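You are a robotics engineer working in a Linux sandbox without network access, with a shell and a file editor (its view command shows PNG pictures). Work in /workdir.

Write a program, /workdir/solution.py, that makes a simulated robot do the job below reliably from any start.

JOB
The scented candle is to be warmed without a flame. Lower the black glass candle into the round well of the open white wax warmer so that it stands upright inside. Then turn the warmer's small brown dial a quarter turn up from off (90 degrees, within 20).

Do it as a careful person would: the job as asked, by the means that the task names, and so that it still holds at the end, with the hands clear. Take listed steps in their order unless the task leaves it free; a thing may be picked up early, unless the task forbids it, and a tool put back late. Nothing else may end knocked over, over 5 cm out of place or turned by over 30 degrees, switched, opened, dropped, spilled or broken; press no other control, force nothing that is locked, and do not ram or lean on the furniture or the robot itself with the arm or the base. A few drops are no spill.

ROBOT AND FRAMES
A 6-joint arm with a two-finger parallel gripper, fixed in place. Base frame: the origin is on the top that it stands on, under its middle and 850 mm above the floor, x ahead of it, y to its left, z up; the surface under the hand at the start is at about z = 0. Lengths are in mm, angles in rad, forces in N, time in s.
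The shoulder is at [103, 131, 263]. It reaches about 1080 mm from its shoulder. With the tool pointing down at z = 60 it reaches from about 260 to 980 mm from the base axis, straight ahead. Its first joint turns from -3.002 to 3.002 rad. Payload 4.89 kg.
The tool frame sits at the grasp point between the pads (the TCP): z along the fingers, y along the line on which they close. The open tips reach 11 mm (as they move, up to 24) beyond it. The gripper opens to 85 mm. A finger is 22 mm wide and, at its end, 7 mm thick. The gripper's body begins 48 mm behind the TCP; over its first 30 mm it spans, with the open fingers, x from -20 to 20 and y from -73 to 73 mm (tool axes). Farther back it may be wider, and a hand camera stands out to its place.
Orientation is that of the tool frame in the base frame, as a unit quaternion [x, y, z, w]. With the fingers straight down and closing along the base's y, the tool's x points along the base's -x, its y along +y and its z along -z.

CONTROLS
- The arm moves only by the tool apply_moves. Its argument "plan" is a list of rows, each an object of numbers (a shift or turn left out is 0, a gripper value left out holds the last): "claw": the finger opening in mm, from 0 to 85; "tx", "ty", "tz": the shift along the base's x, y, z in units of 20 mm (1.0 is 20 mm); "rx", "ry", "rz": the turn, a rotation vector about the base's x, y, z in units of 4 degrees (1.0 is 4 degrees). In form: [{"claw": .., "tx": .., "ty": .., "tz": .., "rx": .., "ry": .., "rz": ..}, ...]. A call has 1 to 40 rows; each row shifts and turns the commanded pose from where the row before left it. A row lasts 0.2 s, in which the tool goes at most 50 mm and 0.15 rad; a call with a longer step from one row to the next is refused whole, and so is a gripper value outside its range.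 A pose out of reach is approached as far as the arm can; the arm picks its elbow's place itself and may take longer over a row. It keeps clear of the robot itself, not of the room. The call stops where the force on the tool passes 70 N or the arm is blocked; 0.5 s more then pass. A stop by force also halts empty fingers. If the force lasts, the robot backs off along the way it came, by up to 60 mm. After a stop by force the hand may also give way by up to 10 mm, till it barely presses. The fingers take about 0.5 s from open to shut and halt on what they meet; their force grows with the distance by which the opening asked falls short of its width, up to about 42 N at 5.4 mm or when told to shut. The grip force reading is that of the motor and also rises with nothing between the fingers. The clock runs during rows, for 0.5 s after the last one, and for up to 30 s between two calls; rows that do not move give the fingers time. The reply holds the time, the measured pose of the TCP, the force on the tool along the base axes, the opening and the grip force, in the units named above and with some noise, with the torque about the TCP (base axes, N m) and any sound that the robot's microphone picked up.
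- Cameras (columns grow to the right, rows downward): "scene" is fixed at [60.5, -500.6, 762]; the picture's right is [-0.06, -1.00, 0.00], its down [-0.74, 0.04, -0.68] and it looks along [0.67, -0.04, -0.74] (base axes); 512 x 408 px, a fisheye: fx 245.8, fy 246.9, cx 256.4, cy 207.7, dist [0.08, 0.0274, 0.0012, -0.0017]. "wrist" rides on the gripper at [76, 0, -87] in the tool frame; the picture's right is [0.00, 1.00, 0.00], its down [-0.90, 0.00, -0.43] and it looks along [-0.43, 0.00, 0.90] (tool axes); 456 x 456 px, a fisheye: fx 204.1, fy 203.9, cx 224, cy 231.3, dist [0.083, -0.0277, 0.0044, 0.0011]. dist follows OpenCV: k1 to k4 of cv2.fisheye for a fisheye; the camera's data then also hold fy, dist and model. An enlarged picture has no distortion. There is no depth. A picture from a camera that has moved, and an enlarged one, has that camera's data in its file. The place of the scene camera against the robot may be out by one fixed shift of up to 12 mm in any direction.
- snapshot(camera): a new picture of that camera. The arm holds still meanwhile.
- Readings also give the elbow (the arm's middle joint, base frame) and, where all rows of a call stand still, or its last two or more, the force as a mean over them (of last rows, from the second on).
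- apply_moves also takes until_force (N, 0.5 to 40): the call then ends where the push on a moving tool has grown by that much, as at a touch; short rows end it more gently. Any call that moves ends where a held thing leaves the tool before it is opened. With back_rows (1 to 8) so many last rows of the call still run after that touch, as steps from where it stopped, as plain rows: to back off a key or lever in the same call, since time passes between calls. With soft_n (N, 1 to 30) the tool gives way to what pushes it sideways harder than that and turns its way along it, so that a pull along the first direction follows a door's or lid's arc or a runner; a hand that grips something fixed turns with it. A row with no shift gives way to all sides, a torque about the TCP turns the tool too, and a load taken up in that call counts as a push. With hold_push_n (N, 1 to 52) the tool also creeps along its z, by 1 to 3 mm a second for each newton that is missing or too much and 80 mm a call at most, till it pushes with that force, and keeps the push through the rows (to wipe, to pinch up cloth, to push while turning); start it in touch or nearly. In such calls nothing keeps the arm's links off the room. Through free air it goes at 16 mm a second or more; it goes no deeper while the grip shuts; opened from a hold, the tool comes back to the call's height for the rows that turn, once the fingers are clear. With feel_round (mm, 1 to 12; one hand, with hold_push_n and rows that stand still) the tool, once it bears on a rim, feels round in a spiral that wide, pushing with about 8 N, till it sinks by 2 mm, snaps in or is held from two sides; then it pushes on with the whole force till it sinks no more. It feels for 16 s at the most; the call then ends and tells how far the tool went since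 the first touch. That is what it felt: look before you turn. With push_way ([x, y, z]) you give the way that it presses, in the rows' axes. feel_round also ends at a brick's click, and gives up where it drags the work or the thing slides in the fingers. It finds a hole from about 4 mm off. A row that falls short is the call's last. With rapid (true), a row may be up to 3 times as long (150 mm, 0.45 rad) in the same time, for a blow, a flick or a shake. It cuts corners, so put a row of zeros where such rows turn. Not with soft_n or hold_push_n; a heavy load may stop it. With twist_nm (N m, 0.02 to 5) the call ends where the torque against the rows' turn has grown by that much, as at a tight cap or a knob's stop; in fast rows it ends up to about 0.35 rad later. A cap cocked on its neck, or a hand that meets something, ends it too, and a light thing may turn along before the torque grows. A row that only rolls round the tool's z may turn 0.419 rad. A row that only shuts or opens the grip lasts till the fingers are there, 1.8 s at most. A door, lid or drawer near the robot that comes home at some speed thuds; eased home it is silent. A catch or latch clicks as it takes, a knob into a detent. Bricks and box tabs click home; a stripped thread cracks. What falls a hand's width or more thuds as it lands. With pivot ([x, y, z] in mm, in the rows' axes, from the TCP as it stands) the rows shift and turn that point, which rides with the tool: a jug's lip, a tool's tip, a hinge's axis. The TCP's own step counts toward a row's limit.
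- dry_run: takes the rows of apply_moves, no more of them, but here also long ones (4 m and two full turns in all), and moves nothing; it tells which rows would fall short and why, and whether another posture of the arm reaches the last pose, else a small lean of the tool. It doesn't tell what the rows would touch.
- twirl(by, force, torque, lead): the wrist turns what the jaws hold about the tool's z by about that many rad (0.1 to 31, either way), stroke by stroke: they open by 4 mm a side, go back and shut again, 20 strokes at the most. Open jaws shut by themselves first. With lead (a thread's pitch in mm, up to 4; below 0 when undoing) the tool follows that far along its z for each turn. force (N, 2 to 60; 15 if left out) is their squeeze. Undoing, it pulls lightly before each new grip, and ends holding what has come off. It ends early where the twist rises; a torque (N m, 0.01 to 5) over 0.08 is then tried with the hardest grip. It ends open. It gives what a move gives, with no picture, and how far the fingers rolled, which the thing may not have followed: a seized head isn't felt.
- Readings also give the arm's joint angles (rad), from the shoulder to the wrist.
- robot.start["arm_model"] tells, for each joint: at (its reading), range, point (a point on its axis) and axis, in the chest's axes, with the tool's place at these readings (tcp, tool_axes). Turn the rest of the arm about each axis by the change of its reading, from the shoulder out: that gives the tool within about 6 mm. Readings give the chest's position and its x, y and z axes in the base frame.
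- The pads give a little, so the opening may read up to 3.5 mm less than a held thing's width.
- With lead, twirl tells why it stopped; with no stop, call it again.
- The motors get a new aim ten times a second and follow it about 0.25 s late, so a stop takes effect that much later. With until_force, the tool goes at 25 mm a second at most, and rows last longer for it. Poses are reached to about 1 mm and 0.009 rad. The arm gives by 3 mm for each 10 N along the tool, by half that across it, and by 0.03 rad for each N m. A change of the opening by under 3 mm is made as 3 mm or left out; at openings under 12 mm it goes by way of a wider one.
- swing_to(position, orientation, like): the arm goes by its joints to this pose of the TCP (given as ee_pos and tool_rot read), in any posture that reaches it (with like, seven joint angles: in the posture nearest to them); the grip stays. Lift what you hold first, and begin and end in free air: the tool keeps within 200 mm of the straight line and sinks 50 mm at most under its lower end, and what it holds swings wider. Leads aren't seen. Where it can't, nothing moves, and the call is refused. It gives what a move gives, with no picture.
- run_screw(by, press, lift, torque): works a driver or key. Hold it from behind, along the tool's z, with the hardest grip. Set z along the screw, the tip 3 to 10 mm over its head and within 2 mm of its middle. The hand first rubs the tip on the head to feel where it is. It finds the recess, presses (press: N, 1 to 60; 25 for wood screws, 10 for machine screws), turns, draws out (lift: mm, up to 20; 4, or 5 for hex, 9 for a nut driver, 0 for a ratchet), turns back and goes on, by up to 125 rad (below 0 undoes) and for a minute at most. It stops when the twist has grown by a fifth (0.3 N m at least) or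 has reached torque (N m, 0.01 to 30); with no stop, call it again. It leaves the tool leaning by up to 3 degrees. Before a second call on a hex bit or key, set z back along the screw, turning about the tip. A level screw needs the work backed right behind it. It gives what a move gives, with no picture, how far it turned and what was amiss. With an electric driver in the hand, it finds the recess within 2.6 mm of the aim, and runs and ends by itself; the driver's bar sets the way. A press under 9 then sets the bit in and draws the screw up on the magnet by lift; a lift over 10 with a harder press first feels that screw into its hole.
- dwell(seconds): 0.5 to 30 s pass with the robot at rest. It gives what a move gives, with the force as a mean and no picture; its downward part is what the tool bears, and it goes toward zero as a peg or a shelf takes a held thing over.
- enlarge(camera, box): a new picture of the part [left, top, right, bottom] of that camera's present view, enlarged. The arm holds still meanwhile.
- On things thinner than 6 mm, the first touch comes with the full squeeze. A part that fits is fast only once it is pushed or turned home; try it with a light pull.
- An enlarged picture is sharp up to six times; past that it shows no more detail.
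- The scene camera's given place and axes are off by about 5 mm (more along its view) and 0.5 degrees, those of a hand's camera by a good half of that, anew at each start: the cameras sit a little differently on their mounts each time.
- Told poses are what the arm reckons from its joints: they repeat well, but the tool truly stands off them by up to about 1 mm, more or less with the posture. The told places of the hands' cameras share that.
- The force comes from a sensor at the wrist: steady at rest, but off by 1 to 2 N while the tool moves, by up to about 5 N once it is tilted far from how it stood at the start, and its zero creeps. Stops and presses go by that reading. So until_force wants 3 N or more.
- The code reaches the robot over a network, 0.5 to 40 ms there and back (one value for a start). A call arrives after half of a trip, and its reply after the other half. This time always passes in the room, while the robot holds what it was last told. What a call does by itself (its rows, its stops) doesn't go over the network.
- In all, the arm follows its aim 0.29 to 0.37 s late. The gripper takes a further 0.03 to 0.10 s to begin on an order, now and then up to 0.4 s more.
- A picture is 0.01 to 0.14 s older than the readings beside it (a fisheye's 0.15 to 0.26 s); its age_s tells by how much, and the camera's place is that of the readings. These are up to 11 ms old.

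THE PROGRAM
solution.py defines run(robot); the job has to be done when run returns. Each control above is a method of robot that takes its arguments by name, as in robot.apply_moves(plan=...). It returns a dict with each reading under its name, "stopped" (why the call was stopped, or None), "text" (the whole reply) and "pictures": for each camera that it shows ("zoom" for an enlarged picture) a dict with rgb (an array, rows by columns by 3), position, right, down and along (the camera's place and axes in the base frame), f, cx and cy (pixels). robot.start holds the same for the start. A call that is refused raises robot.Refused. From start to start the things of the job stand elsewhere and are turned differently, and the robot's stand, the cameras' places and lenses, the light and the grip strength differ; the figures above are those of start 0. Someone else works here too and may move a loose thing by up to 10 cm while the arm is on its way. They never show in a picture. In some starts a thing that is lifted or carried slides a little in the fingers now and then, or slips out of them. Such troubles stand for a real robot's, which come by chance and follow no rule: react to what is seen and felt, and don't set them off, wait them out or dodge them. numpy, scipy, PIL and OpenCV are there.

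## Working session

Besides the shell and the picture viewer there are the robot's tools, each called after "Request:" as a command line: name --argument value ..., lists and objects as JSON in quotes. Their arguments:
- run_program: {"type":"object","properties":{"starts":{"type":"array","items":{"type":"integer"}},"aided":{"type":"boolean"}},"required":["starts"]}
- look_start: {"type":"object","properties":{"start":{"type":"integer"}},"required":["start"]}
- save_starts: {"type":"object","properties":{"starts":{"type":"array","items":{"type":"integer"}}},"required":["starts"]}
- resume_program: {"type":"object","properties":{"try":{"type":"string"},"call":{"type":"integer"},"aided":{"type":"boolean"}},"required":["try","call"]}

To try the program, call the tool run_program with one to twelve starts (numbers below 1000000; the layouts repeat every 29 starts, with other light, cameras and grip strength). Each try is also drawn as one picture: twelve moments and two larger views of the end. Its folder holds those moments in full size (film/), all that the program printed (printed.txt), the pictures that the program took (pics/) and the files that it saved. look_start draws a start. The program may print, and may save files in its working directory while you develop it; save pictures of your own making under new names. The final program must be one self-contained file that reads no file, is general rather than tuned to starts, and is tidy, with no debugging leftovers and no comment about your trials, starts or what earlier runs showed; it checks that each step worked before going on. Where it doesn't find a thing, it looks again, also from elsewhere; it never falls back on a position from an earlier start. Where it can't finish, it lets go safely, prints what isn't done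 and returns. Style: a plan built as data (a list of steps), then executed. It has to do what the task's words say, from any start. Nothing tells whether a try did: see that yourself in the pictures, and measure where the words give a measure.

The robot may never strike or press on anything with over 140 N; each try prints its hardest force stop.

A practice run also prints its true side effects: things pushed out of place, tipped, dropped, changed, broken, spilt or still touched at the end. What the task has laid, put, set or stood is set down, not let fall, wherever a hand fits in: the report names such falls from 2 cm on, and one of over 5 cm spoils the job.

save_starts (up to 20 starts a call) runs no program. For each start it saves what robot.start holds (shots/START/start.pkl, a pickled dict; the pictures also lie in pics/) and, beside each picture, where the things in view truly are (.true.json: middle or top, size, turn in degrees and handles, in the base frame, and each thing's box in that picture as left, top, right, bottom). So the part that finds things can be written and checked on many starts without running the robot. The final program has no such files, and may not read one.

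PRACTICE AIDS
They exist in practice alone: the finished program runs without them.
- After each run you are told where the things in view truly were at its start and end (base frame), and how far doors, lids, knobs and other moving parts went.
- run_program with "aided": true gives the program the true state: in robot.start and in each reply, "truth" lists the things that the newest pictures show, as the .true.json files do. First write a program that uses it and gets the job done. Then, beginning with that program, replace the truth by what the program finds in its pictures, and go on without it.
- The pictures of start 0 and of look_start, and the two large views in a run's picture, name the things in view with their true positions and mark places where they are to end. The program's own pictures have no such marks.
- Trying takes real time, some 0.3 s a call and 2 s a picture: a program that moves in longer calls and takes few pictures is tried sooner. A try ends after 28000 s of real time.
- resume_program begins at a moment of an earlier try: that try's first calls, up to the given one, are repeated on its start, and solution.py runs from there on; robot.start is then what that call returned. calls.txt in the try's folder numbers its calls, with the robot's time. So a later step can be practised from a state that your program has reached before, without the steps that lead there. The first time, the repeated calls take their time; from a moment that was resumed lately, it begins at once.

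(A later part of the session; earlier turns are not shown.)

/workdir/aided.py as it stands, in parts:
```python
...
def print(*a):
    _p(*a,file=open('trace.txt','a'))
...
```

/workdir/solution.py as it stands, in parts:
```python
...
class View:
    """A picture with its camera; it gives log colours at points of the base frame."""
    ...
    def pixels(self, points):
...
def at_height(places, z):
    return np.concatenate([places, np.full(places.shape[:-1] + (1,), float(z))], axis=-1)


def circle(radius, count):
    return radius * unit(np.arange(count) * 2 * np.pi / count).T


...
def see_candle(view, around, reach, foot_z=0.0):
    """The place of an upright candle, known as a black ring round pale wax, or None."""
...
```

Request:
run_program --starts '[151,152,153,154,156,157,158,159,160,161]'

```text
start 151: the program ran to its end; ended at 134 s after 74 calls; force stops 0; side effects: none; picture: runs/027_start151/film.png
truly, at the start (base frame, mm): scented candle middle [338.0, -205.0, 39.0], turned -116.0 degrees; wax pot top [771.0, -134.0, 60.0], turned -45.0 degrees; wax warmer dial middle [718.0, -227.0, 61.0], turned to 0.0 degrees (shut 0.0, open 180.0); brush soap bottle pump middle [670.0, -383.0, 171.0], slid to -0.0 (shut 0.0, open 13.0); nail polish bottle middle [484.0, -202.0, 38.0], turned -25.0 degrees; nail polish bottle middle [460.0, -177.0, 38.0], turned -35.0 degrees; cleaning tablet middle [497.0, -260.0, 7.0], turned -45.0 degrees; cleaning tablet middle [518.0, -281.0, 7.0], turned -45.0 degrees; nail polish bottle middle [435.0, -152.0, 38.0], turned -45.0 degrees; cleaning tablet middle [540.0, -302.0, 7.0], turned -45.0 degrees; brush soap bottle middle [675.0, -378.0, 73.0], turned -45.0 degrees; mouth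 guard middle [559.0, -240.0, 10.0], turned -45.0 degrees; mouth guard dish middle [541.0, -258.0, 6.0], turned -45.0 degrees; soaking cup middle [622.0, -339.0, 35.0], turned -45.0 degrees; nail polish bottle middle [414.0, -131.0, 38.0], turned -25.0 degrees; nail lamp sixty second button middle [583.0, -29.0, 98.0], slid to -0.0 (shut 0.0, open 4.0)
truly, at the end (base frame, mm): scented candle middle [769.0, -135.0, 99.0], turned 147.0 degrees; wax pot top [771.0, -135.0, 60.0], turned -45.0 degrees; wax warmer dial middle [717.0, -227.0, 61.0], turned to 89.8 degrees (shut 0.0, open 180.0); brush soap bottle pump middle [670.0, -383.0, 171.0], slid to -0.0 (shut 0.0, open 13.0); wax warmer lid middle [823.0, -83.0, 172.0], turned to 88.0 degrees (shut 0.0, open 88.0); make-up brush middle [755.0, -405.0, 82.0], turned -45.0 degrees; wax warmer middle [749.0, -155.0, 49.0], turned -45.0 degrees; make-up brush middle [795.0, -393.0, 82.0], turned -45.0 degrees; brush soap bottle middle [675.0, -378.0, 73.0], turned -45.0 degrees; make-up brush middle [784.0, -433.0, 82.0], turned -45.0 degrees; soaking cup middle [622.0, -339.0, 35.0], turned -45.0 degrees; nail lamp sixty second button middle [583.0, -29.0, 98.0], slid to -0.0 (shut 0.0, open 4.0); wax warmer plug middle [946.0, -72.0, 150.0], turned -45.0 degrees; brush pot middle [778.0, -410.0, 43.0], turned -45.0 degrees; mouth guard middle [559.0, -240.0, 10.0], turned -45.0 degrees; brush washer start button middle [880.0, -339.0, 37.0], slid to -0.0 (shut 0.0, open 4.0)
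truly, parts that move: wax warmer dial turns from 0 (shut) to 180 (open) degrees: 0 at the start, 0 to 89.8 on the way, 89.8 at the end; brush soap bottle pump slides from 0 (shut) to 13 (open) mm: -0 at the start, -0 to -0 on the way, -0 at the end; nail lamp sixty second button slides from 0 (shut) to 4 (open) mm: -0 at the start, -0 to -0 on the way, -0 at the end; wax warmer lid turns from 0 (shut) to 88 (open) degrees: 88 at the start, 88 to 88 on the way, 88 at the end; nail lamp thirty second button slides from 0 (shut) to 4 (open) mm: -0 at the start, -0 to -0 on the way, -0 at the end; uv steriliser start button slides from 0 (shut) to 4 (open) mm: -0 at the start, -0 to -0 on the way, -0 at the end; brush washer start button slides from 0 (shut) to 4 (open) mm: -0 at the start, -0 to -0 on the way, -0 at the end
Could not grip the candle: the candle is no longer where it was seen.
Done: the candle stands in the well and the dial is seen at 90 degrees.

start 152: the program ran to its end; ended at 251 s after 110 calls; force stops 0; side effects: none; picture: runs/027_start152/film.png
truly, at the start (base frame, mm): scented candle middle [217.0, -255.0, 39.0], turned 162.0 degrees; wax pot top [771.0, -134.0, 60.0], turned -45.0 degrees; wax warmer dial middle [718.0, -227.0, 61.0], turned to 0.0 degrees (shut 0.0, open 180.0); cotton buds box middle [536.0, 171.0, 643.0], turned -47.0 degrees; clay mask tube middle [591.0, 101.0, 660.0], turned 141.0 degrees; serum bottle middle [623.0, 136.0, 655.0], turned -132.0 degrees; day cream jar middle [651.0, 61.0, 624.0], turned -45.0 degrees; uv steriliser plug middle [607.0, 268.0, 150.0], turned -45.0 degrees; night cream jar middle [699.0, 111.0, 624.0], turned -47.0 degrees; nail lamp thirty second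 button middle [544.0, 11.0, 98.0], slid to -0.0 (shut 0.0, open 4.0); uv steriliser lid middle [402.0, 205.0, 64.0], turned to -0.0 degrees (shut 0.0, open 105.0); nail lamp sixty second button middle [583.0, -29.0, 98.0], slid to -0.0 (shut 0.0, open 4.0); uv steriliser start button middle [410.0, 85.0, 43.0], slid to -0.0 (shut 0.0, open 4.0); toothpaste tube middle [690.0, 5.0, 675.0], turned -50.0 degrees; serum bottle middle [722.0, 38.0, 655.0], turned -41.0 degrees; nail lamp middle [583.0, 11.0, 48.0], turned -45.0 degrees
truly, at the end (base frame, mm): scented candle middle [769.0, -136.0, 99.0], turned 85.0 degrees; wax pot top [771.0, -135.0, 60.0], turned -45.0 degrees; wax warmer dial middle [718.0, -228.0, 61.0], turned to 89.8 degrees (shut 0.0, open 180.0); brush soap bottle pump middle [670.0, -383.0, 171.0], slid to -0.0 (shut 0.0, open 13.0); wax warmer lid middle [822.0, -82.0, 172.0], turned to 88.0 degrees (shut 0.0, open 88.0); make-up brush middle [755.0, -404.0, 82.0], turned -45.0 degrees; make-up brush middle [795.0, -393.0, 82.0], turned -45.0 degrees; wax warmer middle [750.0, -156.0, 49.0], turned -45.0 degrees; brush soap bottle middle [675.0, -378.0, 73.0], turned -45.0 degrees; make-up brush middle [784.0, -433.0, 82.0], turned -45.0 degrees; soaking cup middle [622.0, -339.0, 35.0], turned -45.0 degrees; nail lamp sixty second button middle [583.0, -29.0, 98.0], slid to -0.0 (shut 0.0, open 4.0); wax warmer plug middle [946.0, -72.0, 150.0], turned -45.0 degrees; brush pot middle [778.0, -410.0, 43.0], turned -45.0 degrees; mouth guard middle [559.0, -240.0, 10.0], turned -45.0 degrees; brush washer start button middle [881.0, -338.0, 37.0], slid to -0.0 (shut 0.0, open 4.0)
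truly, parts that move: wax warmer dial turns from 0 (shut) to 180 (open) degrees: 0 at the start, 0 to 89.8 on the way, 89.8 at the end; nail lamp thirty second button slides from 0 (shut) to 4 (open) mm: -0 at the start, -0 to -0 on the way, -0 at the end; uv steriliser lid turns from 0 (shut) to 105 (open) degrees: -0 at the start, -0 to -0 on the way, -0 at the end; nail lamp sixty second button slides from 0 (shut) to 4 (open) mm: -0 at the start, -0 to -0 on the way, -0 at the end; uv steriliser start button slides from 0 (shut) to 4 (open) mm: -0 at the start, -0 to -0 on the way, -0 at the end; brush soap bottle pump slides from 0 (shut) to 13 (open) mm: -0 at the start, -0 to -0 on the way, -0 at the end; wax warmer lid turns from 0 (shut) to 88 (open) degrees: 88 at the start, 88 to 88 on the way, 88 at the end; brush washer start button slides from 0 (shut) to 4 (open) mm: -0 at the start, -0 to -0 on the way, -0 at the end
Could not grip the candle: the candle is no longer where it was seen.
Could not grip the candle: the candle is no longer where it was seen.
Could not grip the candle: the candle is no longer where it was seen.
Done: the candle stands in the well and the dial is seen at 88 degrees.

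start 153: the program ran to its end; ended at 114 s after 66 calls; force stops 0; side effects: none; picture: runs/027_start153/film.png
truly, at the start (base frame, mm): scented candle middle [383.0, -233.0, 39.0], turned 77.0 degrees; wax pot top [803.0, -199.0, 60.0], turned -60.0 degrees; wax warmer dial middle [727.0, -274.0, 61.0], turned to 0.0 degrees (shut 0.0, open 180.0); brush soap bottle pump middle [706.0, -419.0, 171.0], slid to -0.0 (shut 0.0, open 13.0); nail polish bottle middle [520.0, -237.0, 38.0], turned -25.0 degrees; nail polish bottle middle [495.0, -212.0, 38.0], turned -35.0 degrees; cleaning tablet middle [532.0, -295.0, 7.0], turned -45.0 degrees; cleaning tablet middle [554.0, -316.0, 7.0], turned -45.0 degrees; nail polish bottle middle [470.0, -187.0, 38.0], turned -45.0 degrees; cleaning tablet middle [575.0, -337.0, 7.0], turned -45.0 degrees; mouth guard dish middle [576.0, -293.0, 6.0], turned -45.0 degrees; nail polish bottle middle [449.0, -166.0, 38.0], turned -25.0 degrees; mouth guard middle [594.0, -276.0, 10.0], turned -45.0 degrees; soaking cup middle [658.0, -375.0, 35.0], turned -45.0 degrees; nail polish bottle middle [424.0, -141.0, 38.0], turned -35.0 degrees; nail tip stand middle [544.0, -163.0, 17.0], turned -45.0 degrees
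truly, at the end (base frame, mm): scented candle middle [803.0, -202.0, 99.0], turned 61.0 degrees; wax warmer dial middle [727.0, -274.0, 61.0], turned to 89.6 degrees (shut 0.0, open 180.0); brush soap bottle pump middle [706.0, -419.0, 171.0], slid to -0.0 (shut 0.0, open 13.0); wax warmer lid middle [866.0, -162.0, 172.0], turned to 88.0 degrees (shut 0.0, open 88.0); make-up brush middle [790.0, -440.0, 82.0], turned -45.0 degrees; wax warmer middle [777.0, -214.0, 49.0], turned -60.0 degrees; brush soap bottle middle [711.0, -414.0, 73.0], turned -45.0 degrees; make-up brush middle [830.0, -429.0, 82.0], turned -45.0 degrees; soaking cup middle [658.0, -375.0, 35.0], turned -45.0 degrees; make-up brush middle [819.0, -469.0, 82.0], turned -45.0 degrees; mouth guard middle [594.0, -276.0, 10.0], turned -45.0 degrees; nail lamp sixty second button middle [619.0, -64.0, 98.0], slid to -0.0 (shut 0.0, open 4.0); brush pot middle [813.0, -445.0, 43.0], turned -45.0 degrees; mouth guard dish middle [576.0, -293.0, 6.0], turned -45.0 degrees; cleaning tablet middle [575.0, -337.0, 7.0], turned -45.0 degrees; rinsing cup middle [689.0, -463.0, 30.0], turned -45.0 degrees
truly, parts that move: wax warmer dial turns from 0 (shut) to 180 (open) degrees: 0 at the start, 0 to 89.6 on the way, 89.6 at the end; brush soap bottle pump slides from 0 (shut) to 13 (open) mm: -0 at the start, -0 to -0 on the way, -0 at the end; nail lamp sixty second button slides from 0 (shut) to 4 (open) mm: -0 at the start, -0 to -0 on the way, -0 at the end; wax warmer lid turns from 0 (shut) to 88 (open) degrees: 88 at the start, 88 to 88 on the way, 88 at the end; nail lamp thirty second button slides from 0 (shut) to 4 (open) mm: -0 at the start, -0 to -0 on the way, -0 at the end; uv steriliser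 start button slides from 0 (shut) to 4 (open) mm: -0 at the start, -0 to -0 on the way, -0 at the end; brush washer start button slides from 0 (shut) to 4 (open) mm: -0 at the start, -0 to -0 on the way, -0 at the end
Could not grip the candle: the candle is no longer where it was seen.
Done: the candle stands in the well and the dial is seen at 90 degrees.

start 154: the program ran to its end; ended at 114 s after 68 calls; force stops 0; side effects: none; picture: runs/027_start154/film.png
truly, at the start (base frame, mm): scented candle middle [315.0, -381.0, 39.0], turned -6.0 degrees; wax pot top [752.0, -140.0, 60.0], turned -45.0 degrees; wax warmer dial middle [699.0, -233.0, 61.0], turned to 0.0 degrees (shut 0.0, open 180.0); brush soap bottle pump middle [670.0, -383.0, 171.0], slid to -0.0 (shut 0.0, open 13.0); nail lamp sixty second button middle [583.0, -29.0, 98.0], slid to -0.0 (shut 0.0, open 4.0); nail polish bottle middle [484.0, -201.0, 38.0], turned -25.0 degrees; nail polish bottle middle [460.0, -177.0, 38.0], turned -35.0 degrees; nail lamp thirty second button middle [544.0, 11.0, 98.0], slid to -0.0 (shut 0.0, open 4.0); nail polish bottle middle [435.0, -152.0, 38.0], turned -45.0 degrees; nail polish bottle middle [414.0, -131.0, 38.0], turned -25.0 degrees; nail tip stand middle [509.0, -127.0, 17.0], turned -45.0 degrees; cleaning tablet middle [497.0, -259.0, 7.0], turned -45.0 degrees; mouth guard middle [559.0, -240.0, 10.0], turned -45.0 degrees; cleaning tablet middle [518.0, -281.0, 7.0], turned -45.0 degrees; nail polish bottle middle [389.0, -106.0, 38.0], turned -35.0 degrees; mouth guard dish middle [541.0, -258.0, 6.0], turned -45.0 degrees
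truly, at the end (base frame, mm): scented candle middle [749.0, -141.0, 99.0], turned 15.0 degrees; wax pot top [751.0, -141.0, 60.0], turned -45.0 degrees; wax warmer dial middle [698.0, -233.0, 61.0], turned to 90.0 degrees (shut 0.0, open 180.0); brush soap bottle pump middle [670.0, -383.0, 171.0], slid to -0.0 (shut 0.0, open 13.0); wax warmer lid middle [803.0, -89.0, 172.0], turned to 88.0 degrees (shut 0.0, open 88.0); make-up brush middle [755.0, -404.0, 82.0], turned -45.0 degrees; wax warmer middle [730.0, -162.0, 49.0], turned -45.0 degrees; make-up brush middle [795.0, -393.0, 82.0], turned -45.0 degrees; brush soap bottle middle [675.0, -378.0, 73.0], turned -45.0 degrees; soaking cup middle [622.0, -339.0, 35.0], turned -45.0 degrees; make-up brush middle [784.0, -433.0, 82.0], turned -45.0 degrees; nail lamp sixty second button middle [583.0, -29.0, 98.0], slid to -0.0 (shut 0.0, open 4.0); mouth guard middle [559.0, -240.0, 10.0], turned -45.0 degrees; brush pot middle [778.0, -410.0, 43.0], turned -45.0 degrees; mouth guard dish middle [541.0, -258.0, 6.0], turned -45.0 degrees; wax warmer plug middle [946.0, -72.0, 150.0], turned -45.0 degrees
truly, parts that move: wax warmer dial turns from 0 (shut) to 180 (open) degrees: 0 at the start, 0 to 90 on the way, 90 at the end; brush soap bottle pump slides from 0 (shut) to 13 (open) mm: -0 at the start, -0 to -0 on the way, -0 at the end; nail lamp sixty second button slides from 0 (shut) to 4 (open) mm: -0 at the start, -0 to -0 on the way, -0 at the end; nail lamp thirty second button slides from 0 (shut) to 4 (open) mm: -0 at the start, -0 to -0 on the way, -0 at the end; wax warmer lid turns from 0 (shut) to 88 (open) degrees: 88 at the start, 88 to 88 on the way, 88 at the end; brush washer start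 button slides from 0 (shut) to 4 (open) mm: -0 at the start, -0 to -0 on the way, -0 at the end
Could not grip the candle: the candle is no longer where it was seen.
Done: the candle stands in the well and the dial is seen at 90 degrees.

start 156: the program ran to its end; ended at 118 s after 68 calls; force stops 0; side effects: none; picture: runs/027_start156/film.png
truly, at the start (base frame, mm): scented candle middle [221.0, -361.0, 39.0], turned -29.0 degrees; wax pot top [806.0, -169.0, 60.0], turned -45.0 degrees; wax warmer dial middle [753.0, -262.0, 61.0], turned to 0.0 degrees (shut 0.0, open 180.0); nail lamp sixty second button middle [619.0, -64.0, 98.0], slid to -0.0 (shut 0.0, open 4.0); nail lamp thirty second button middle [579.0, -24.0, 98.0], slid to -0.0 (shut 0.0, open 4.0); toothpaste tube middle [725.0, -30.0, 675.0], turned -50.0 degrees; clay mask tube middle [627.0, 66.0, 660.0], turned 141.0 degrees; wax warmer lid middle [858.0, -118.0, 172.0], turned to 88.0 degrees (shut 0.0, open 88.0); night cream jar middle [834.0, -16.0, 624.0], turned 132.0 degrees; serum bottle middle [811.0, -120.0, 655.0], turned -40.0 degrees; cotton pad pack middle [783.0, -68.0, 675.0], turned -45.0 degrees; nail lamp plug middle [812.0, 63.0, 150.0], turned -45.0 degrees; nail lamp middle [619.0, -24.0, 48.0], turned -45.0 degrees; cotton buds box middle [571.0, 136.0, 643.0], turned -47.0 degrees; night cream jar middle [511.0, 198.0, 624.0], turned -47.0 degrees; nail tip stand middle [545.0, -162.0, 17.0], turned -45.0 degrees
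truly, at the end (base frame, mm): scented candle middle [808.0, -172.0, 99.0], turned 1.0 degrees; wax warmer dial middle [753.0, -262.0, 61.0], turned to 89.9 degrees (shut 0.0, open 180.0); brush soap bottle pump middle [706.0, -418.0, 171.0], slid to -0.0 (shut 0.0, open 13.0); wax warmer lid middle [858.0, -118.0, 172.0], turned to 88.0 degrees (shut 0.0, open 88.0); make-up brush middle [790.0, -440.0, 82.0], turned -45.0 degrees; make-up brush middle [830.0, -428.0, 82.0], turned -45.0 degrees; wax warmer middle [785.0, -191.0, 49.0], turned -45.0 degrees; brush soap bottle middle [711.0, -413.0, 73.0], turned -45.0 degrees; make-up brush middle [820.0, -468.0, 82.0], turned -45.0 degrees; soaking cup middle [658.0, -375.0, 35.0], turned -45.0 degrees; wax warmer plug middle [982.0, -107.0, 150.0], turned -45.0 degrees; nail lamp sixty second button middle [619.0, -64.0, 98.0], slid to -0.0 (shut 0.0, open 4.0); brush pot middle [813.0, -445.0, 43.0], turned -45.0 degrees; mouth guard middle [594.0, -276.0, 10.0], turned -45.0 degrees; brush washer start button middle [916.0, -374.0, 37.0], slid to -0.0 (shut 0.0, open 4.0); brush washer middle [933.0, -326.0, 63.0], turned -45.0 degrees
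truly, parts that move: wax warmer dial turns from 0 (shut) to 180 (open) degrees: 0 at the start, 0 to 89.9 on the way, 89.9 at the end; nail lamp sixty second button slides from 0 (shut) to 4 (open) mm: -0 at the start, -0 to -0 on the way, -0 at the end; nail lamp thirty second button slides from 0 (shut) to 4 (open) mm: -0 at the start, -0 to -0 on the way, -0 at the end; wax warmer lid turns from 0 (shut) to 88 (open) degrees: 88 at the start, 88 to 88 on the way, 88 at the end; uv steriliser start button slides from 0 (shut) to 4 (open) mm: -0 at the start, -0 to -0 on the way, -0 at the end; brush soap bottle pump slides from 0 (shut) to 13 (open) mm: -0 at the start, -0 to -0 on the way, -0 at the end; top bench drawer slides from 0 (shut) to 400 (open) mm: 0 at the start, 0 to 0 on the way, 0 at the end; brush washer start button slides from 0 (shut) to 4 (open) mm: -0 at the start, -0 to -0 on the way, -0 at the end
Could not grip the candle: the candle is no longer where it was seen.
Done: the candle stands in the well and the dial is seen at 90 degrees.

start 157: the program ran to its end; ended at 167 s after 96 calls; force stops 0; side effects: none; picture: runs/027_start157/film.png
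truly, at the start (base frame, mm): scented candle middle [426.0, -339.0, 39.0], turned 94.0 degrees; wax pot top [776.0, -177.0, 60.0], turned -46.0 degrees; wax warmer dial middle [722.0, -269.0, 61.0], turned to 0.0 degrees (shut 0.0, open 180.0); brush soap bottle pump middle [670.0, -383.0, 171.0], slid to -0.0 (shut 0.0, open 13.0); nail lamp sixty second button middle [583.0, -29.0, 98.0], slid to -0.0 (shut 0.0, open 4.0); nail polish bottle middle [484.0, -201.0, 38.0], turned -25.0 degrees; nail polish bottle middle [460.0, -177.0, 38.0], turned -35.0 degrees; nail lamp thirty second button middle [544.0, 11.0, 98.0], slid to -0.0 (shut 0.0, open 4.0); nail polish bottle middle [435.0, -152.0, 38.0], turned -45.0 degrees; mouth guard middle [559.0, -240.0, 10.0], turned -45.0 degrees; nail tip stand middle [509.0, -127.0, 17.0], turned -45.0 degrees; cleaning tablet middle [497.0, -259.0, 7.0], turned -45.0 degrees; cleaning tablet middle [518.0, -281.0, 7.0], turned -45.0 degrees; mouth guard dish middle [541.0, -258.0, 6.0], turned -45.0 degrees; nail polish bottle middle [414.0, -131.0, 38.0], turned -25.0 degrees; cleaning tablet middle [540.0, -302.0, 7.0], turned -45.0 degrees
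truly, at the end (base frame, mm): scented candle middle [778.0, -179.0, 99.0], turned 109.0 degrees; wax pot top [776.0, -177.0, 60.0], turned -46.0 degrees; wax warmer dial middle [721.0, -269.0, 61.0], turned to 90.3 degrees (shut 0.0, open 180.0); brush soap bottle pump middle [670.0, -383.0, 171.0], slid to -0.0 (shut 0.0, open 13.0); wax warmer lid middle [828.0, -126.0, 172.0], turned to 88.0 degrees (shut 0.0, open 88.0); make-up brush middle [755.0, -404.0, 82.0], turned -45.0 degrees; make-up brush middle [795.0, -393.0, 82.0], turned -45.0 degrees; brush soap bottle middle [675.0, -378.0, 73.0], turned -45.0 degrees; make-up brush middle [784.0, -433.0, 82.0], turned -45.0 degrees; wax warmer middle [754.0, -198.0, 49.0], turned -46.0 degrees; soaking cup middle [622.0, -339.0, 35.0], turned -45.0 degrees; brush pot middle [778.0, -410.0, 43.0], turned -45.0 degrees; brush washer start button middle [881.0, -338.0, 37.0], slid to -0.0 (shut 0.0, open 4.0); rinsing cup middle [654.0, -428.0, 30.0], turned -45.0 degrees; brush washer middle [897.0, -290.0, 63.0], turned -45.0 degrees; mouth guard middle [559.0, -240.0, 10.0], turned -45.0 degrees
truly, parts that move: wax warmer dial turns from 0 (shut) to 180 (open) degrees: 0 at the start, 0 to 90.3 on the way, 90.3 at the end; brush soap bottle pump slides from 0 (shut) to 13 (open) mm: -0 at the start, -0 to -0 on the way, -0 at the end; nail lamp sixty second button slides from 0 (shut) to 4 (open) mm: -0 at the start, -0 to -0 on the way, -0 at the end; nail lamp thirty second button slides from 0 (shut) to 4 (open) mm: -0 at the start, -0 to -0 on the way, -0 at the end; wax warmer lid turns from 0 (shut) to 88 (open) degrees: 88 at the start, 88 to 88 on the way, 88 at the end; brush washer start button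 slides from 0 (shut) to 4 (open) mm: -0 at the start, -0 to -0 on the way, -0 at the end
Could not lift the candle: the candle has slid toward the fingertips.
Could not lift the candle: the candle has slipped out of the fingers.
Done: the candle stands in the well and the dial is seen at 90 degrees.

start 158: the program ran to its end; ended at 108 s after 58 calls; force stops 0; side effects: none; picture: runs/027_start158/film.png
truly, at the start (base frame, mm): scented candle middle [254.0, -385.0, 39.0], turned -162.0 degrees; wax pot top [764.0, -164.0, 60.0], turned -47.0 degrees; wax warmer dial middle [707.0, -254.0, 61.0], turned to 0.0 degrees (shut 0.0, open 180.0); nail lamp thirty second button middle [579.0, -24.0, 98.0], slid to -0.0 (shut 0.0, open 4.0); nail lamp sixty second button middle [619.0, -64.0, 98.0], slid to -0.0 (shut 0.0, open 4.0); uv steriliser start button middle [445.0, 50.0, 43.0], slid to -0.0 (shut 0.0, open 4.0); nail polish bottle middle [400.0, -117.0, 38.0], turned -45.0 degrees; nail polish bottle middle [424.0, -141.0, 38.0], turned -35.0 degrees; day cream jar middle [686.0, 26.0, 624.0], turned -45.0 degrees; clay mask tube middle [627.0, 66.0, 660.0], turned 141.0 degrees; nail polish bottle middle [449.0, -166.0, 38.0], turned -25.0 degrees; nail tip stand middle [474.0, -92.0, 17.0], turned -45.0 degrees; nail lamp middle [619.0, -24.0, 48.0], turned -45.0 degrees; cotton buds box middle [571.0, 136.0, 643.0], turned -47.0 degrees; nail polish bottle middle [470.0, -187.0, 38.0], turned -45.0 degrees; nail polish bottle middle [495.0, -212.0, 38.0], turned -35.0 degrees
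truly, at the end (base frame, mm): scented candle middle [762.0, -162.0, 99.0], turned -145.0 degrees; wax pot top [764.0, -164.0, 60.0], turned -47.0 degrees; wax warmer dial middle [707.0, -254.0, 61.0], turned to 89.8 degrees (shut 0.0, open 180.0); brush soap bottle pump middle [706.0, -418.0, 171.0], slid to -0.0 (shut 0.0, open 13.0); wax warmer lid middle [818.0, -114.0, 172.0], turned to 88.0 degrees (shut 0.0, open 88.0); wax warmer middle [742.0, -184.0, 49.0], turned -47.0 degrees; brush soap bottle middle [711.0, -413.0, 73.0], turned -45.0 degrees; make-up brush middle [790.0, -440.0, 82.0], turned -45.0 degrees; make-up brush middle [830.0, -428.0, 82.0], turned -45.0 degrees; nail lamp sixty second button middle [619.0, -64.0, 98.0], slid to -0.0 (shut 0.0, open 4.0); soaking cup middle [658.0, -375.0, 35.0], turned -45.0 degrees; mouth guard middle [594.0, -276.0, 10.0], turned -45.0 degrees; make-up brush middle [820.0, -468.0, 82.0], turned -45.0 degrees; mouth guard dish middle [576.0, -293.0, 6.0], turned -45.0 degrees; cleaning tablet middle [575.0, -337.0, 7.0], turned -45.0 degrees; nail polish bottle middle [520.0, -237.0, 38.0], turned -25.0 degrees
truly, parts that move: wax warmer dial turns from 0 (shut) to 180 (open) degrees: 0 at the start, 0 to 89.8 on the way, 89.8 at the end; nail lamp thirty second button slides from 0 (shut) to 4 (open) mm: -0 at the start, -0 to -0 on the way, -0 at the end; nail lamp sixty second button slides from 0 (shut) to 4 (open) mm: -0 at the start, -0 to -0 on the way, -0 at the end; uv steriliser start button slides from 0 (shut) to 4 (open) mm: -0 at the start, -0 to -0 on the way, -0 at the end; brush soap bottle pump slides from 0 (shut) to 13 (open) mm: -0 at the start, -0 to -0 on the way, -0 at the end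; wax warmer lid turns from 0 (shut) to 88 (open) degrees: 88 at the start, 88 to 88 on the way, 88 at the end
Done: the candle stands in the well and the dial is seen at 90 degrees.

start 159: the program ran to its end; ended at 118 s after 70 calls; force stops 0; side effects: none; picture: runs/027_start159/film.png
truly, at the start (base frame, mm): scented candle middle [308.0, -270.0, 39.0], turned 132.0 degrees; wax pot top [726.0, -127.0, 60.0], turned -29.0 degrees; wax warmer dial middle [700.0, -230.0, 61.0], turned to 0.0 degrees (shut 0.0, open 180.0); nail lamp thirty second button middle [508.0, 46.0, 98.0], slid to -0.0 (shut 0.0, open 4.0); uv steriliser plug middle [571.0, 303.0, 150.0], turned -45.0 degrees; nail lamp sixty second button middle [548.0, 6.0, 98.0], slid to -0.0 (shut 0.0, open 4.0); uv steriliser lid middle [367.0, 240.0, 64.0], turned to -0.0 degrees (shut 0.0, open 105.0); uv steriliser start button middle [375.0, 120.0, 43.0], slid to -0.0 (shut 0.0, open 4.0); night cream jar middle [441.0, 268.0, 624.0], turned -47.0 degrees; cotton buds box middle [500.0, 207.0, 643.0], turned -47.0 degrees; nail lamp middle [548.0, 46.0, 48.0], turned -45.0 degrees; clay mask tube middle [556.0, 136.0, 660.0], turned 141.0 degrees; day cream jar middle [615.0, 96.0, 624.0], turned -45.0 degrees; serum bottle middle [587.0, 171.0, 655.0], turned -132.0 degrees; serum bottle middle [543.0, 250.0, 655.0], turned 138.0 degrees; nail lamp plug middle [741.0, 133.0, 150.0], turned -45.0 degrees
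truly, at the end (base frame, mm): scented candle middle [728.0, -128.0, 99.0], turned 178.0 degrees; wax pot top [726.0, -127.0, 60.0], turned -29.0 degrees; wax warmer dial middle [700.0, -230.0, 61.0], turned to 89.9 degrees (shut 0.0, open 180.0); brush soap bottle pump middle [635.0, -348.0, 171.0], slid to -0.0 (shut 0.0, open 13.0); wax warmer lid middle [762.0, -63.0, 172.0], turned to 88.0 degrees (shut 0.0, open 88.0); make-up brush middle [719.0, -369.0, 82.0], turned -45.0 degrees; make-up brush middle [759.0, -358.0, 82.0], turned -45.0 degrees; brush soap bottle middle [640.0, -343.0, 73.0], turned -45.0 degrees; make-up brush middle [749.0, -398.0, 82.0], turned -45.0 degrees; wax warmer middle [712.0, -153.0, 49.0], turned -29.0 degrees; soaking cup middle [587.0, -304.0, 35.0], turned -45.0 degrees; brush pot middle [742.0, -375.0, 43.0], turned -45.0 degrees; brush washer start button middle [845.0, -303.0, 37.0], slid to -0.0 (shut 0.0, open 4.0); brush washer middle [862.0, -255.0, 63.0], turned -45.0 degrees; wax warmer plug middle [911.0, -37.0, 150.0], turned -45.0 degrees; rinsing cup middle [619.0, -392.0, 30.0], turned -45.0 degrees
truly, parts that move: wax warmer dial turns from 0 (shut) to 180 (open) degrees: 0 at the start, 0 to 89.9 on the way, 89.9 at the end; nail lamp thirty second button slides from 0 (shut) to 4 (open) mm: -0 at the start, -0 to -0 on the way, -0 at the end; nail lamp sixty second button slides from 0 (shut) to 4 (open) mm: -0 at the start, -0 to -0 on the way, -0 at the end; uv steriliser lid turns from 0 (shut) to 105 (open) degrees: -0 at the start, -0 to -0 on the way, -0 at the end; uv steriliser start button slides from 0 (shut) to 4 (open) mm: -0 at the start, -0 to -0 on the way, -0 at the end; brush soap bottle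 pump slides from 0 (shut) to 13 (open) mm: -0 at the start, -0 to -0 on the way, -0 at the end; wax warmer lid turns from 0 (shut) to 88 (open) degrees: 88 at the start, 88 to 88 on the way, 88 at the end; top bench drawer slides from 0 (shut) to 400 (open) mm: 0 at the start, 0 to 0 on the way, 0 at the end
Could not grip the candle: the candle is no longer where it was seen.
Done: the candle stands in the well and the dial is seen at 90 degrees.

start 160: the program ran to its end; ended at 119 s after 68 calls; force stops 0; side effects: none; picture: runs/027_start160/film.png
truly, at the start (base frame, mm): scented candle middle [544.0, -442.0, 39.0], turned 144.0 degrees; wax pot top [771.0, -134.0, 60.0], turned -45.0 degrees; wax warmer dial middle [718.0, -227.0, 61.0], turned to 0.0 degrees (shut 0.0, open 180.0); nail polish bottle middle [460.0, -177.0, 38.0], turned -35.0 degrees; nail polish bottle middle [435.0, -152.0, 38.0], turned -45.0 degrees; nail polish bottle middle [414.0, -131.0, 38.0], turned -25.0 degrees; nail polish bottle middle [484.0, -201.0, 38.0], turned -25.0 degrees; nail polish bottle middle [389.0, -106.0, 38.0], turned -35.0 degrees; brush soap bottle pump middle [670.0, -383.0, 171.0], slid to -0.0 (shut 0.0, open 13.0); nail polish bottle middle [364.0, -81.0, 38.0], turned -45.0 degrees; cleaning tablet middle [497.0, -259.0, 7.0], turned -45.0 degrees; cleaning tablet middle [518.0, -281.0, 7.0], turned -45.0 degrees; nail tip stand middle [509.0, -127.0, 17.0], turned -45.0 degrees; nail lamp thirty second button middle [544.0, 11.0, 98.0], slid to -0.0 (shut 0.0, open 4.0); mouth guard dish middle [541.0, -258.0, 6.0], turned -45.0 degrees; cleaning tablet middle [540.0, -302.0, 7.0], turned -45.0 degrees
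truly, at the end (base frame, mm): scented candle middle [769.0, -133.0, 99.0], turned 127.0 degrees; wax pot top [771.0, -134.0, 60.0], turned -45.0 degrees; wax warmer dial middle [718.0, -227.0, 61.0], turned to 89.8 degrees (shut 0.0, open 180.0); brush soap bottle pump middle [670.0, -383.0, 171.0], slid to -0.0 (shut 0.0, open 13.0); wax warmer lid middle [823.0, -82.0, 172.0], turned to 88.0 degrees (shut 0.0, open 88.0); make-up brush middle [755.0, -404.0, 82.0], turned -45.0 degrees; wax warmer middle [750.0, -155.0, 49.0], turned -45.0 degrees; make-up brush middle [795.0, -393.0, 82.0], turned -45.0 degrees; brush soap bottle middle [675.0, -378.0, 73.0], turned -45.0 degrees; make-up brush middle [784.0, -433.0, 82.0], turned -45.0 degrees; soaking cup middle [622.0, -339.0, 35.0], turned -45.0 degrees; wax warmer plug middle [946.0, -72.0, 150.0], turned -45.0 degrees; nail lamp sixty second button middle [583.0, -29.0, 98.0], slid to -0.0 (shut 0.0, open 4.0); brush pot middle [778.0, -410.0, 43.0], turned -45.0 degrees; mouth guard middle [559.0, -240.0, 10.0], turned -45.0 degrees; brush washer start button middle [881.0, -338.0, 37.0], slid to -0.0 (shut 0.0, open 4.0)
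truly, parts that move: wax warmer dial turns from 0 (shut) to 180 (open) degrees: 0 at the start, 0 to 89.8 on the way, 89.8 at the end; brush soap bottle pump slides from 0 (shut) to 13 (open) mm: -0 at the start, -0 to -0 on the way, -0 at the end; nail lamp thirty second button slides from 0 (shut) to 4 (open) mm: -0 at the start, -0 to -0 on the way, -0 at the end; wax warmer lid turns from 0 (shut) to 88 (open) degrees: 88 at the start, 88 to 88 on the way, 88 at the end; nail lamp sixty second button slides from 0 (shut) to 4 (open) mm: -0 at the start, -0 to -0 on the way, -0 at the end; brush washer start button slides from 0 (shut) to 4 (open) mm: -0 at the start, -0 to -0 on the way, -0 at the end
Could not grip the candle: the candle is no longer where it was seen.
Done: the candle stands in the well and the dial is seen at 90 degrees.

start 161: the program ran to its end; ended at 101 s after 56 calls; force stops 0; side effects: none; picture: runs/027_start161/film.png
truly, at the start (base frame, mm): scented candle middle [268.0, -245.0, 39.0], turned 100.0 degrees; wax pot top [735.0, -99.0, 60.0], turned -45.0 degrees; wax warmer dial middle [682.0, -191.0, 61.0], turned to 0.0 degrees (shut 0.0, open 180.0); brush soap bottle pump middle [635.0, -348.0, 171.0], slid to -0.0 (shut 0.0, open 13.0); nail polish bottle middle [449.0, -166.0, 38.0], turned -25.0 degrees; nail polish bottle middle [424.0, -141.0, 38.0], turned -35.0 degrees; nail lamp sixty second button middle [548.0, 7.0, 98.0], slid to -0.0 (shut 0.0, open 4.0); nail polish bottle middle [400.0, -117.0, 38.0], turned -45.0 degrees; nail polish bottle middle [378.0, -95.0, 38.0], turned -25.0 degrees; cleaning tablet middle [462.0, -224.0, 7.0], turned -45.0 degrees; nail lamp thirty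 second button middle [508.0, 46.0, 98.0], slid to -0.0 (shut 0.0, open 4.0); mouth guard middle [523.0, -205.0, 10.0], turned -45.0 degrees; cleaning tablet middle [483.0, -245.0, 7.0], turned -45.0 degrees; nail tip stand middle [474.0, -92.0, 17.0], turned -45.0 degrees; mouth guard dish middle [506.0, -223.0, 6.0], turned -45.0 degrees; cleaning tablet middle [504.0, -266.0, 7.0], turned -45.0 degrees
truly, at the end (base frame, mm): scented candle middle [735.0, -100.0, 99.0], turned 106.0 degrees; wax pot top [735.0, -99.0, 60.0], turned -45.0 degrees; wax warmer dial middle [682.0, -191.0, 61.0], turned to 89.2 degrees (shut 0.0, open 180.0); brush soap bottle pump middle [635.0, -348.0, 171.0], slid to -0.0 (shut 0.0, open 13.0); wax warmer lid middle [787.0, -47.0, 172.0], turned to 88.0 degrees (shut 0.0, open 88.0); make-up brush middle [720.0, -369.0, 82.0], turned -45.0 degrees; wax warmer middle [714.0, -120.0, 49.0], turned -45.0 degrees; make-up brush middle [759.0, -358.0, 82.0], turned -45.0 degrees; brush soap bottle middle [640.0, -343.0, 73.0], turned -45.0 degrees; make-up brush middle [749.0, -398.0, 82.0], turned -45.0 degrees; soaking cup middle [587.0, -304.0, 35.0], turned -45.0 degrees; nail lamp sixty second button middle [548.0, 7.0, 98.0], slid to -0.0 (shut 0.0, open 4.0); wax warmer plug middle [911.0, -36.0, 150.0], turned -45.0 degrees; brush pot middle [743.0, -374.0, 43.0], turned -45.0 degrees; mouth guard middle [523.0, -205.0, 10.0], turned -45.0 degrees; brush washer start button middle [845.0, -303.0, 37.0], slid to -0.0 (shut 0.0, open 4.0)
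truly, parts that move: wax warmer dial turns from 0 (shut) to 180 (open) degrees: 0 at the start, 0 to 89.2 on the way, 89.2 at the end; brush soap bottle pump slides from 0 (shut) to 13 (open) mm: -0 at the start, -0 to -0 on the way, -0 at the end; nail lamp sixty second button slides from 0 (shut) to 4 (open) mm: -0 at the start, -0 to -0 on the way, -0 at the end; nail lamp thirty second button slides from 0 (shut) to 4 (open) mm: -0 at the start, -0 to -0 on the way, -0 at the end; wax warmer lid turns from 0 (shut) to 88 (open) degrees: 88 at the start, 88 to 88 on the way, 88 at the end; brush washer start button slides from 0 (shut) to 4 (open) mm: -0 at the start, -0 to -0 on the way, -0 at the end
Done: the candle stands in the well and the dial is seen at 90 degrees.
```

```bash
cd /workdir && ls runs/026_start144 && cat runs/026_start144/printed.txt
```

```text
calls.txt
film
film.png
pics
printed.txt
solution.py
Could not grip the candle: the candle is no longer where it was seen.
Could not lift the candle: the candle has slipped out of the fingers.
Could not lift the candle: the candle has slid toward the fingertips.
Done: the candle stands in the well and the dial is seen at 90 degrees.
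```

View /workdir/runs/027_start152/film.png

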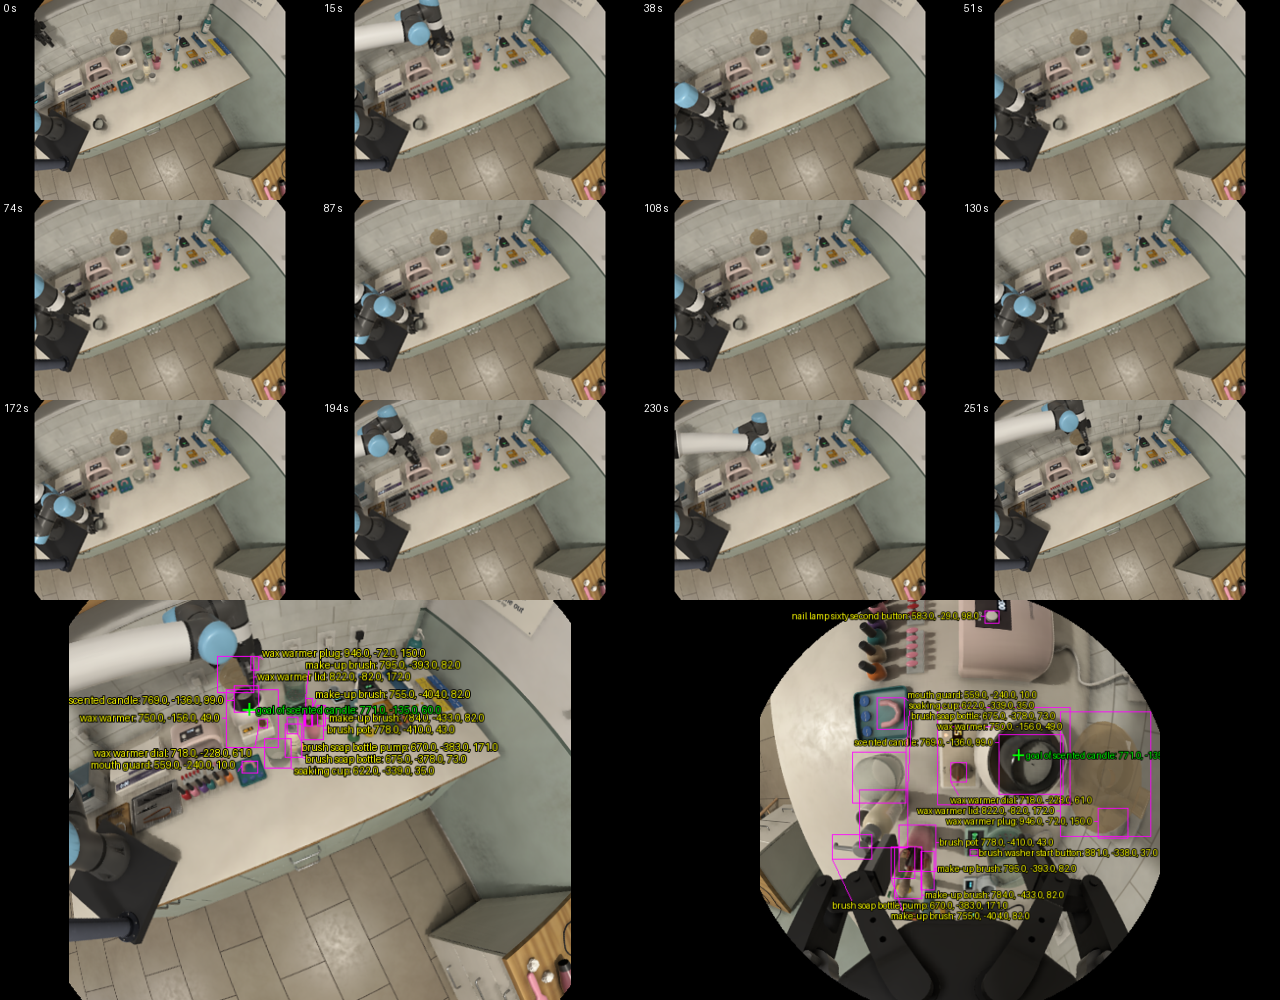

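```bash
cd /workdir && cut -c1-220 runs/027_start152/calls.txt | head -80; ls runs/027_start152/pics | head -80
```

```text
1 2.3 s apply_moves
2 2.3 s snapshot
3 6.7 s apply_moves
4 6.8 s snapshot
5 9.8 s apply_moves
6 9.8 s snapshot
7 11.6 s apply_moves
8 11.6 s snapshot
9 14.6 s apply_moves
10 14.7 s snapshot
11 17.8 s apply_moves
12 17.8 s snapshot
13 20.9 s apply_moves
14 20.9 s snapshot
15 23.3 s apply_moves
16 23.3 s dry_run
17 32.0 s apply_moves
18 36.1 s apply_moves
19 36.1 s dry_run
20 38.0 s apply_moves
21 44.8 s apply_moves
22 44.8 s snapshot
23 45.7 s apply_moves
24 48.2 s apply_moves
25 49.1 s apply_moves
26 50.8 s apply_moves
27 50.8 s snapshot
28 59.8 s apply_moves
29 63.3 s apply_moves
30 63.3 s snapshot
31 65.7 s apply_moves
32 65.7 s dry_run
33 74.4 s apply_moves
34 78.5 s apply_moves
35 78.5 s dry_run
36 80.4 s apply_moves
37 87.2 s apply_moves
38 87.2 s snapshot
39 88.1 s apply_moves
40 90.6 s apply_moves
41 91.5 s apply_moves
42 93.2 s apply_moves
43 93.2 s snapshot
44 102.2 s apply_moves
45 105.8 s apply_moves
46 105.8 s snapshot
47 108.2 s apply_moves
48 108.2 s dry_run
49 116.9 s apply_moves
50 121.0 s apply_moves
51 121.0 s dry_run
52 122.9 s apply_moves
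53 129.6 s apply_moves
54 129.6 s snapshot
55 130.6 s apply_moves
56 133.1 s apply_moves
57 134.0 s apply_moves
58 135.7 s apply_moves
59 135.7 s snapshot
60 144.8 s apply_moves
61 148.3 s apply_moves
62 148.3 s snapshot
63 150.7 s apply_moves
64 150.7 s dry_run
65 159.4 s apply_moves
66 163.5 s apply_moves
67 163.5 s dry_run
68 165.4 s apply_moves
69 171.9 s apply_moves
70 171.9 s snapshot
71 173.7 s apply_moves
72 173.7 s snapshot
73 175.5 s apply_moves
74 179.2 s apply_moves
75 181.0 s apply_moves
76 181.0 s snapshot
77 184.9 s apply_moves
78 184.9 s snapshot
79 193.7 s apply_moves
80 197.2 s apply_moves
000_scene.json
000_scene.png
000_wrist.json
000_wrist.png
002_wrist.json
002_wrist.png
005_wrist.json
005_wrist.png
007_wrist.json
007_wrist.png
009_wrist.json
009_wrist.png
012_wrist.json
012_wrist.png
014_wrist.json
014_wrist.png
017_wrist.json
017_wrist.png
028_wrist.json
028_wrist.png
034_wrist.json
034_wrist.png
038_wrist.json
038_wrist.png
050_wrist.json
050_wrist.png
056_wrist.json
056_wrist.png
060_wrist.json
060_wrist.png
071_wrist.json
071_wrist.png
076_wrist.json
076_wrist.png
080_wrist.json
080_wrist.png
090_wrist.json
090_wrist.png
092_wrist.json
092_wrist.png
097_wrist.json
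097_wrist.png
099_wrist.json
099_wrist.png
103_wrist.json
103_wrist.png
106_wrist.json
106_wrist.png
113_wrist.json
113_wrist.png
119_wrist.json
119_wrist.png
120_zoom.json
120_zoom.png
123_wrist.json
123_wrist.png
124_zoom.json
124_zoom.png
133_wrist.json
133_wrist.png
134_zoom.json
134_zoom.png
```

```bash
cd /workdir && cat runs/027_start152/pics/028_wrist.json; echo; cat > /tmp/chk152.py <<'E'
import json, sys, numpy as np, cv2
from PIL import Image
sys.path.insert(0,'/workdir')
import solution as S
d='/workdir/runs/027_start152/pics/'
def load(n):
    p=json.load(open(d+n+'_wrist.json')); p['rgb']=np.array(Image.open(d+n+'_wrist.png').convert('RGB')); return p
ims=[]
for n in ['014','017','028','034','038','050','056','060','071','076','080','090','092']:
    p=load(n); v=S.View(p)
    r=S.see_candle(v,np.array([217.,-255.]),130)
    print(n,np.round(p['position'],1),np.round(p['along'],2),None if r is None else np.round(r,1))
    if n in('028','050','071','090','092','017'):
        im=p['rgb'].copy()
        pts=S.at_height(np.array([217.,-255.])+S.circle(36,24),78)
        u,vv=v.pixels(pts)
        for a,b in zip(u,vv): cv2.circle(im,(int(a),int(b)),1,(255,0,0),-1)
        cv2.putText(im,n,(5,20),0,0.7,(255,255,0),2)
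        ims.append(im)
Image.fromarray(np.vstack([np.hstack(ims[:3]),np.hstack(ims[3:])])).save('/workdir/chk152.png')
E
python3 /tmp/chk152.py
```

```text
{"position": [258.8, -317.7, 185.7], "right": [-0.848, -0.53, 0.0024], "down": [-0.4782, 0.7671, 0.4278], "along": [-0.2285, 0.3616, -0.9039], "f": 204.1, "cx": 224.0, "cy": 231.3, "fy": 203.9, "dist": [0.083, -0.0277, 0.0044, 0.0011], "model": "fisheye", "age_s": 0.18}
014 [ 380.9 -324.1  351.8] [ 0.3  0.3 -0.9] [ 215.8 -253.3]
017 [ 161.8 -306.7  352.3] [ 0.3   0.3  -0.91] [ 219.2 -252.9]
028 [ 258.8 -317.7  185.7] [-0.23  0.36 -0.9 ] None
034 [ 258.5 -317.6  352.5] [-0.23  0.36 -0.9 ] [ 214.3 -252.6]
038 [ 159.4 -308.3  351.4] [ 0.3   0.31 -0.9 ] [ 219.2 -252.6]
050 [ 259.  -317.4  186.1] [-0.23  0.37 -0.9 ] None
056 [ 259.6 -317.   351.5] [-0.23  0.36 -0.9 ] [ 214.3 -252.9]
060 [ 159.5 -306.9  351.9] [ 0.3  0.3 -0.9] [ 219.  -252.6]
071 [ 259.7 -316.6  186. ] [-0.23  0.36 -0.9 ] None
076 [ 259.7 -316.5  351.8] [-0.23  0.36 -0.9 ] [ 214.3 -252.7]
080 [ 159.1 -306.2  351.7] [ 0.31  0.3  -0.9 ] [ 219.3 -252.6]
090 [ 258.7 -317.9  187.2] [-0.23  0.37 -0.9 ] None
092 [ 254.  -318.7  187.1] [-0.23  0.37 -0.9 ] [ 214.7 -252.8]
```

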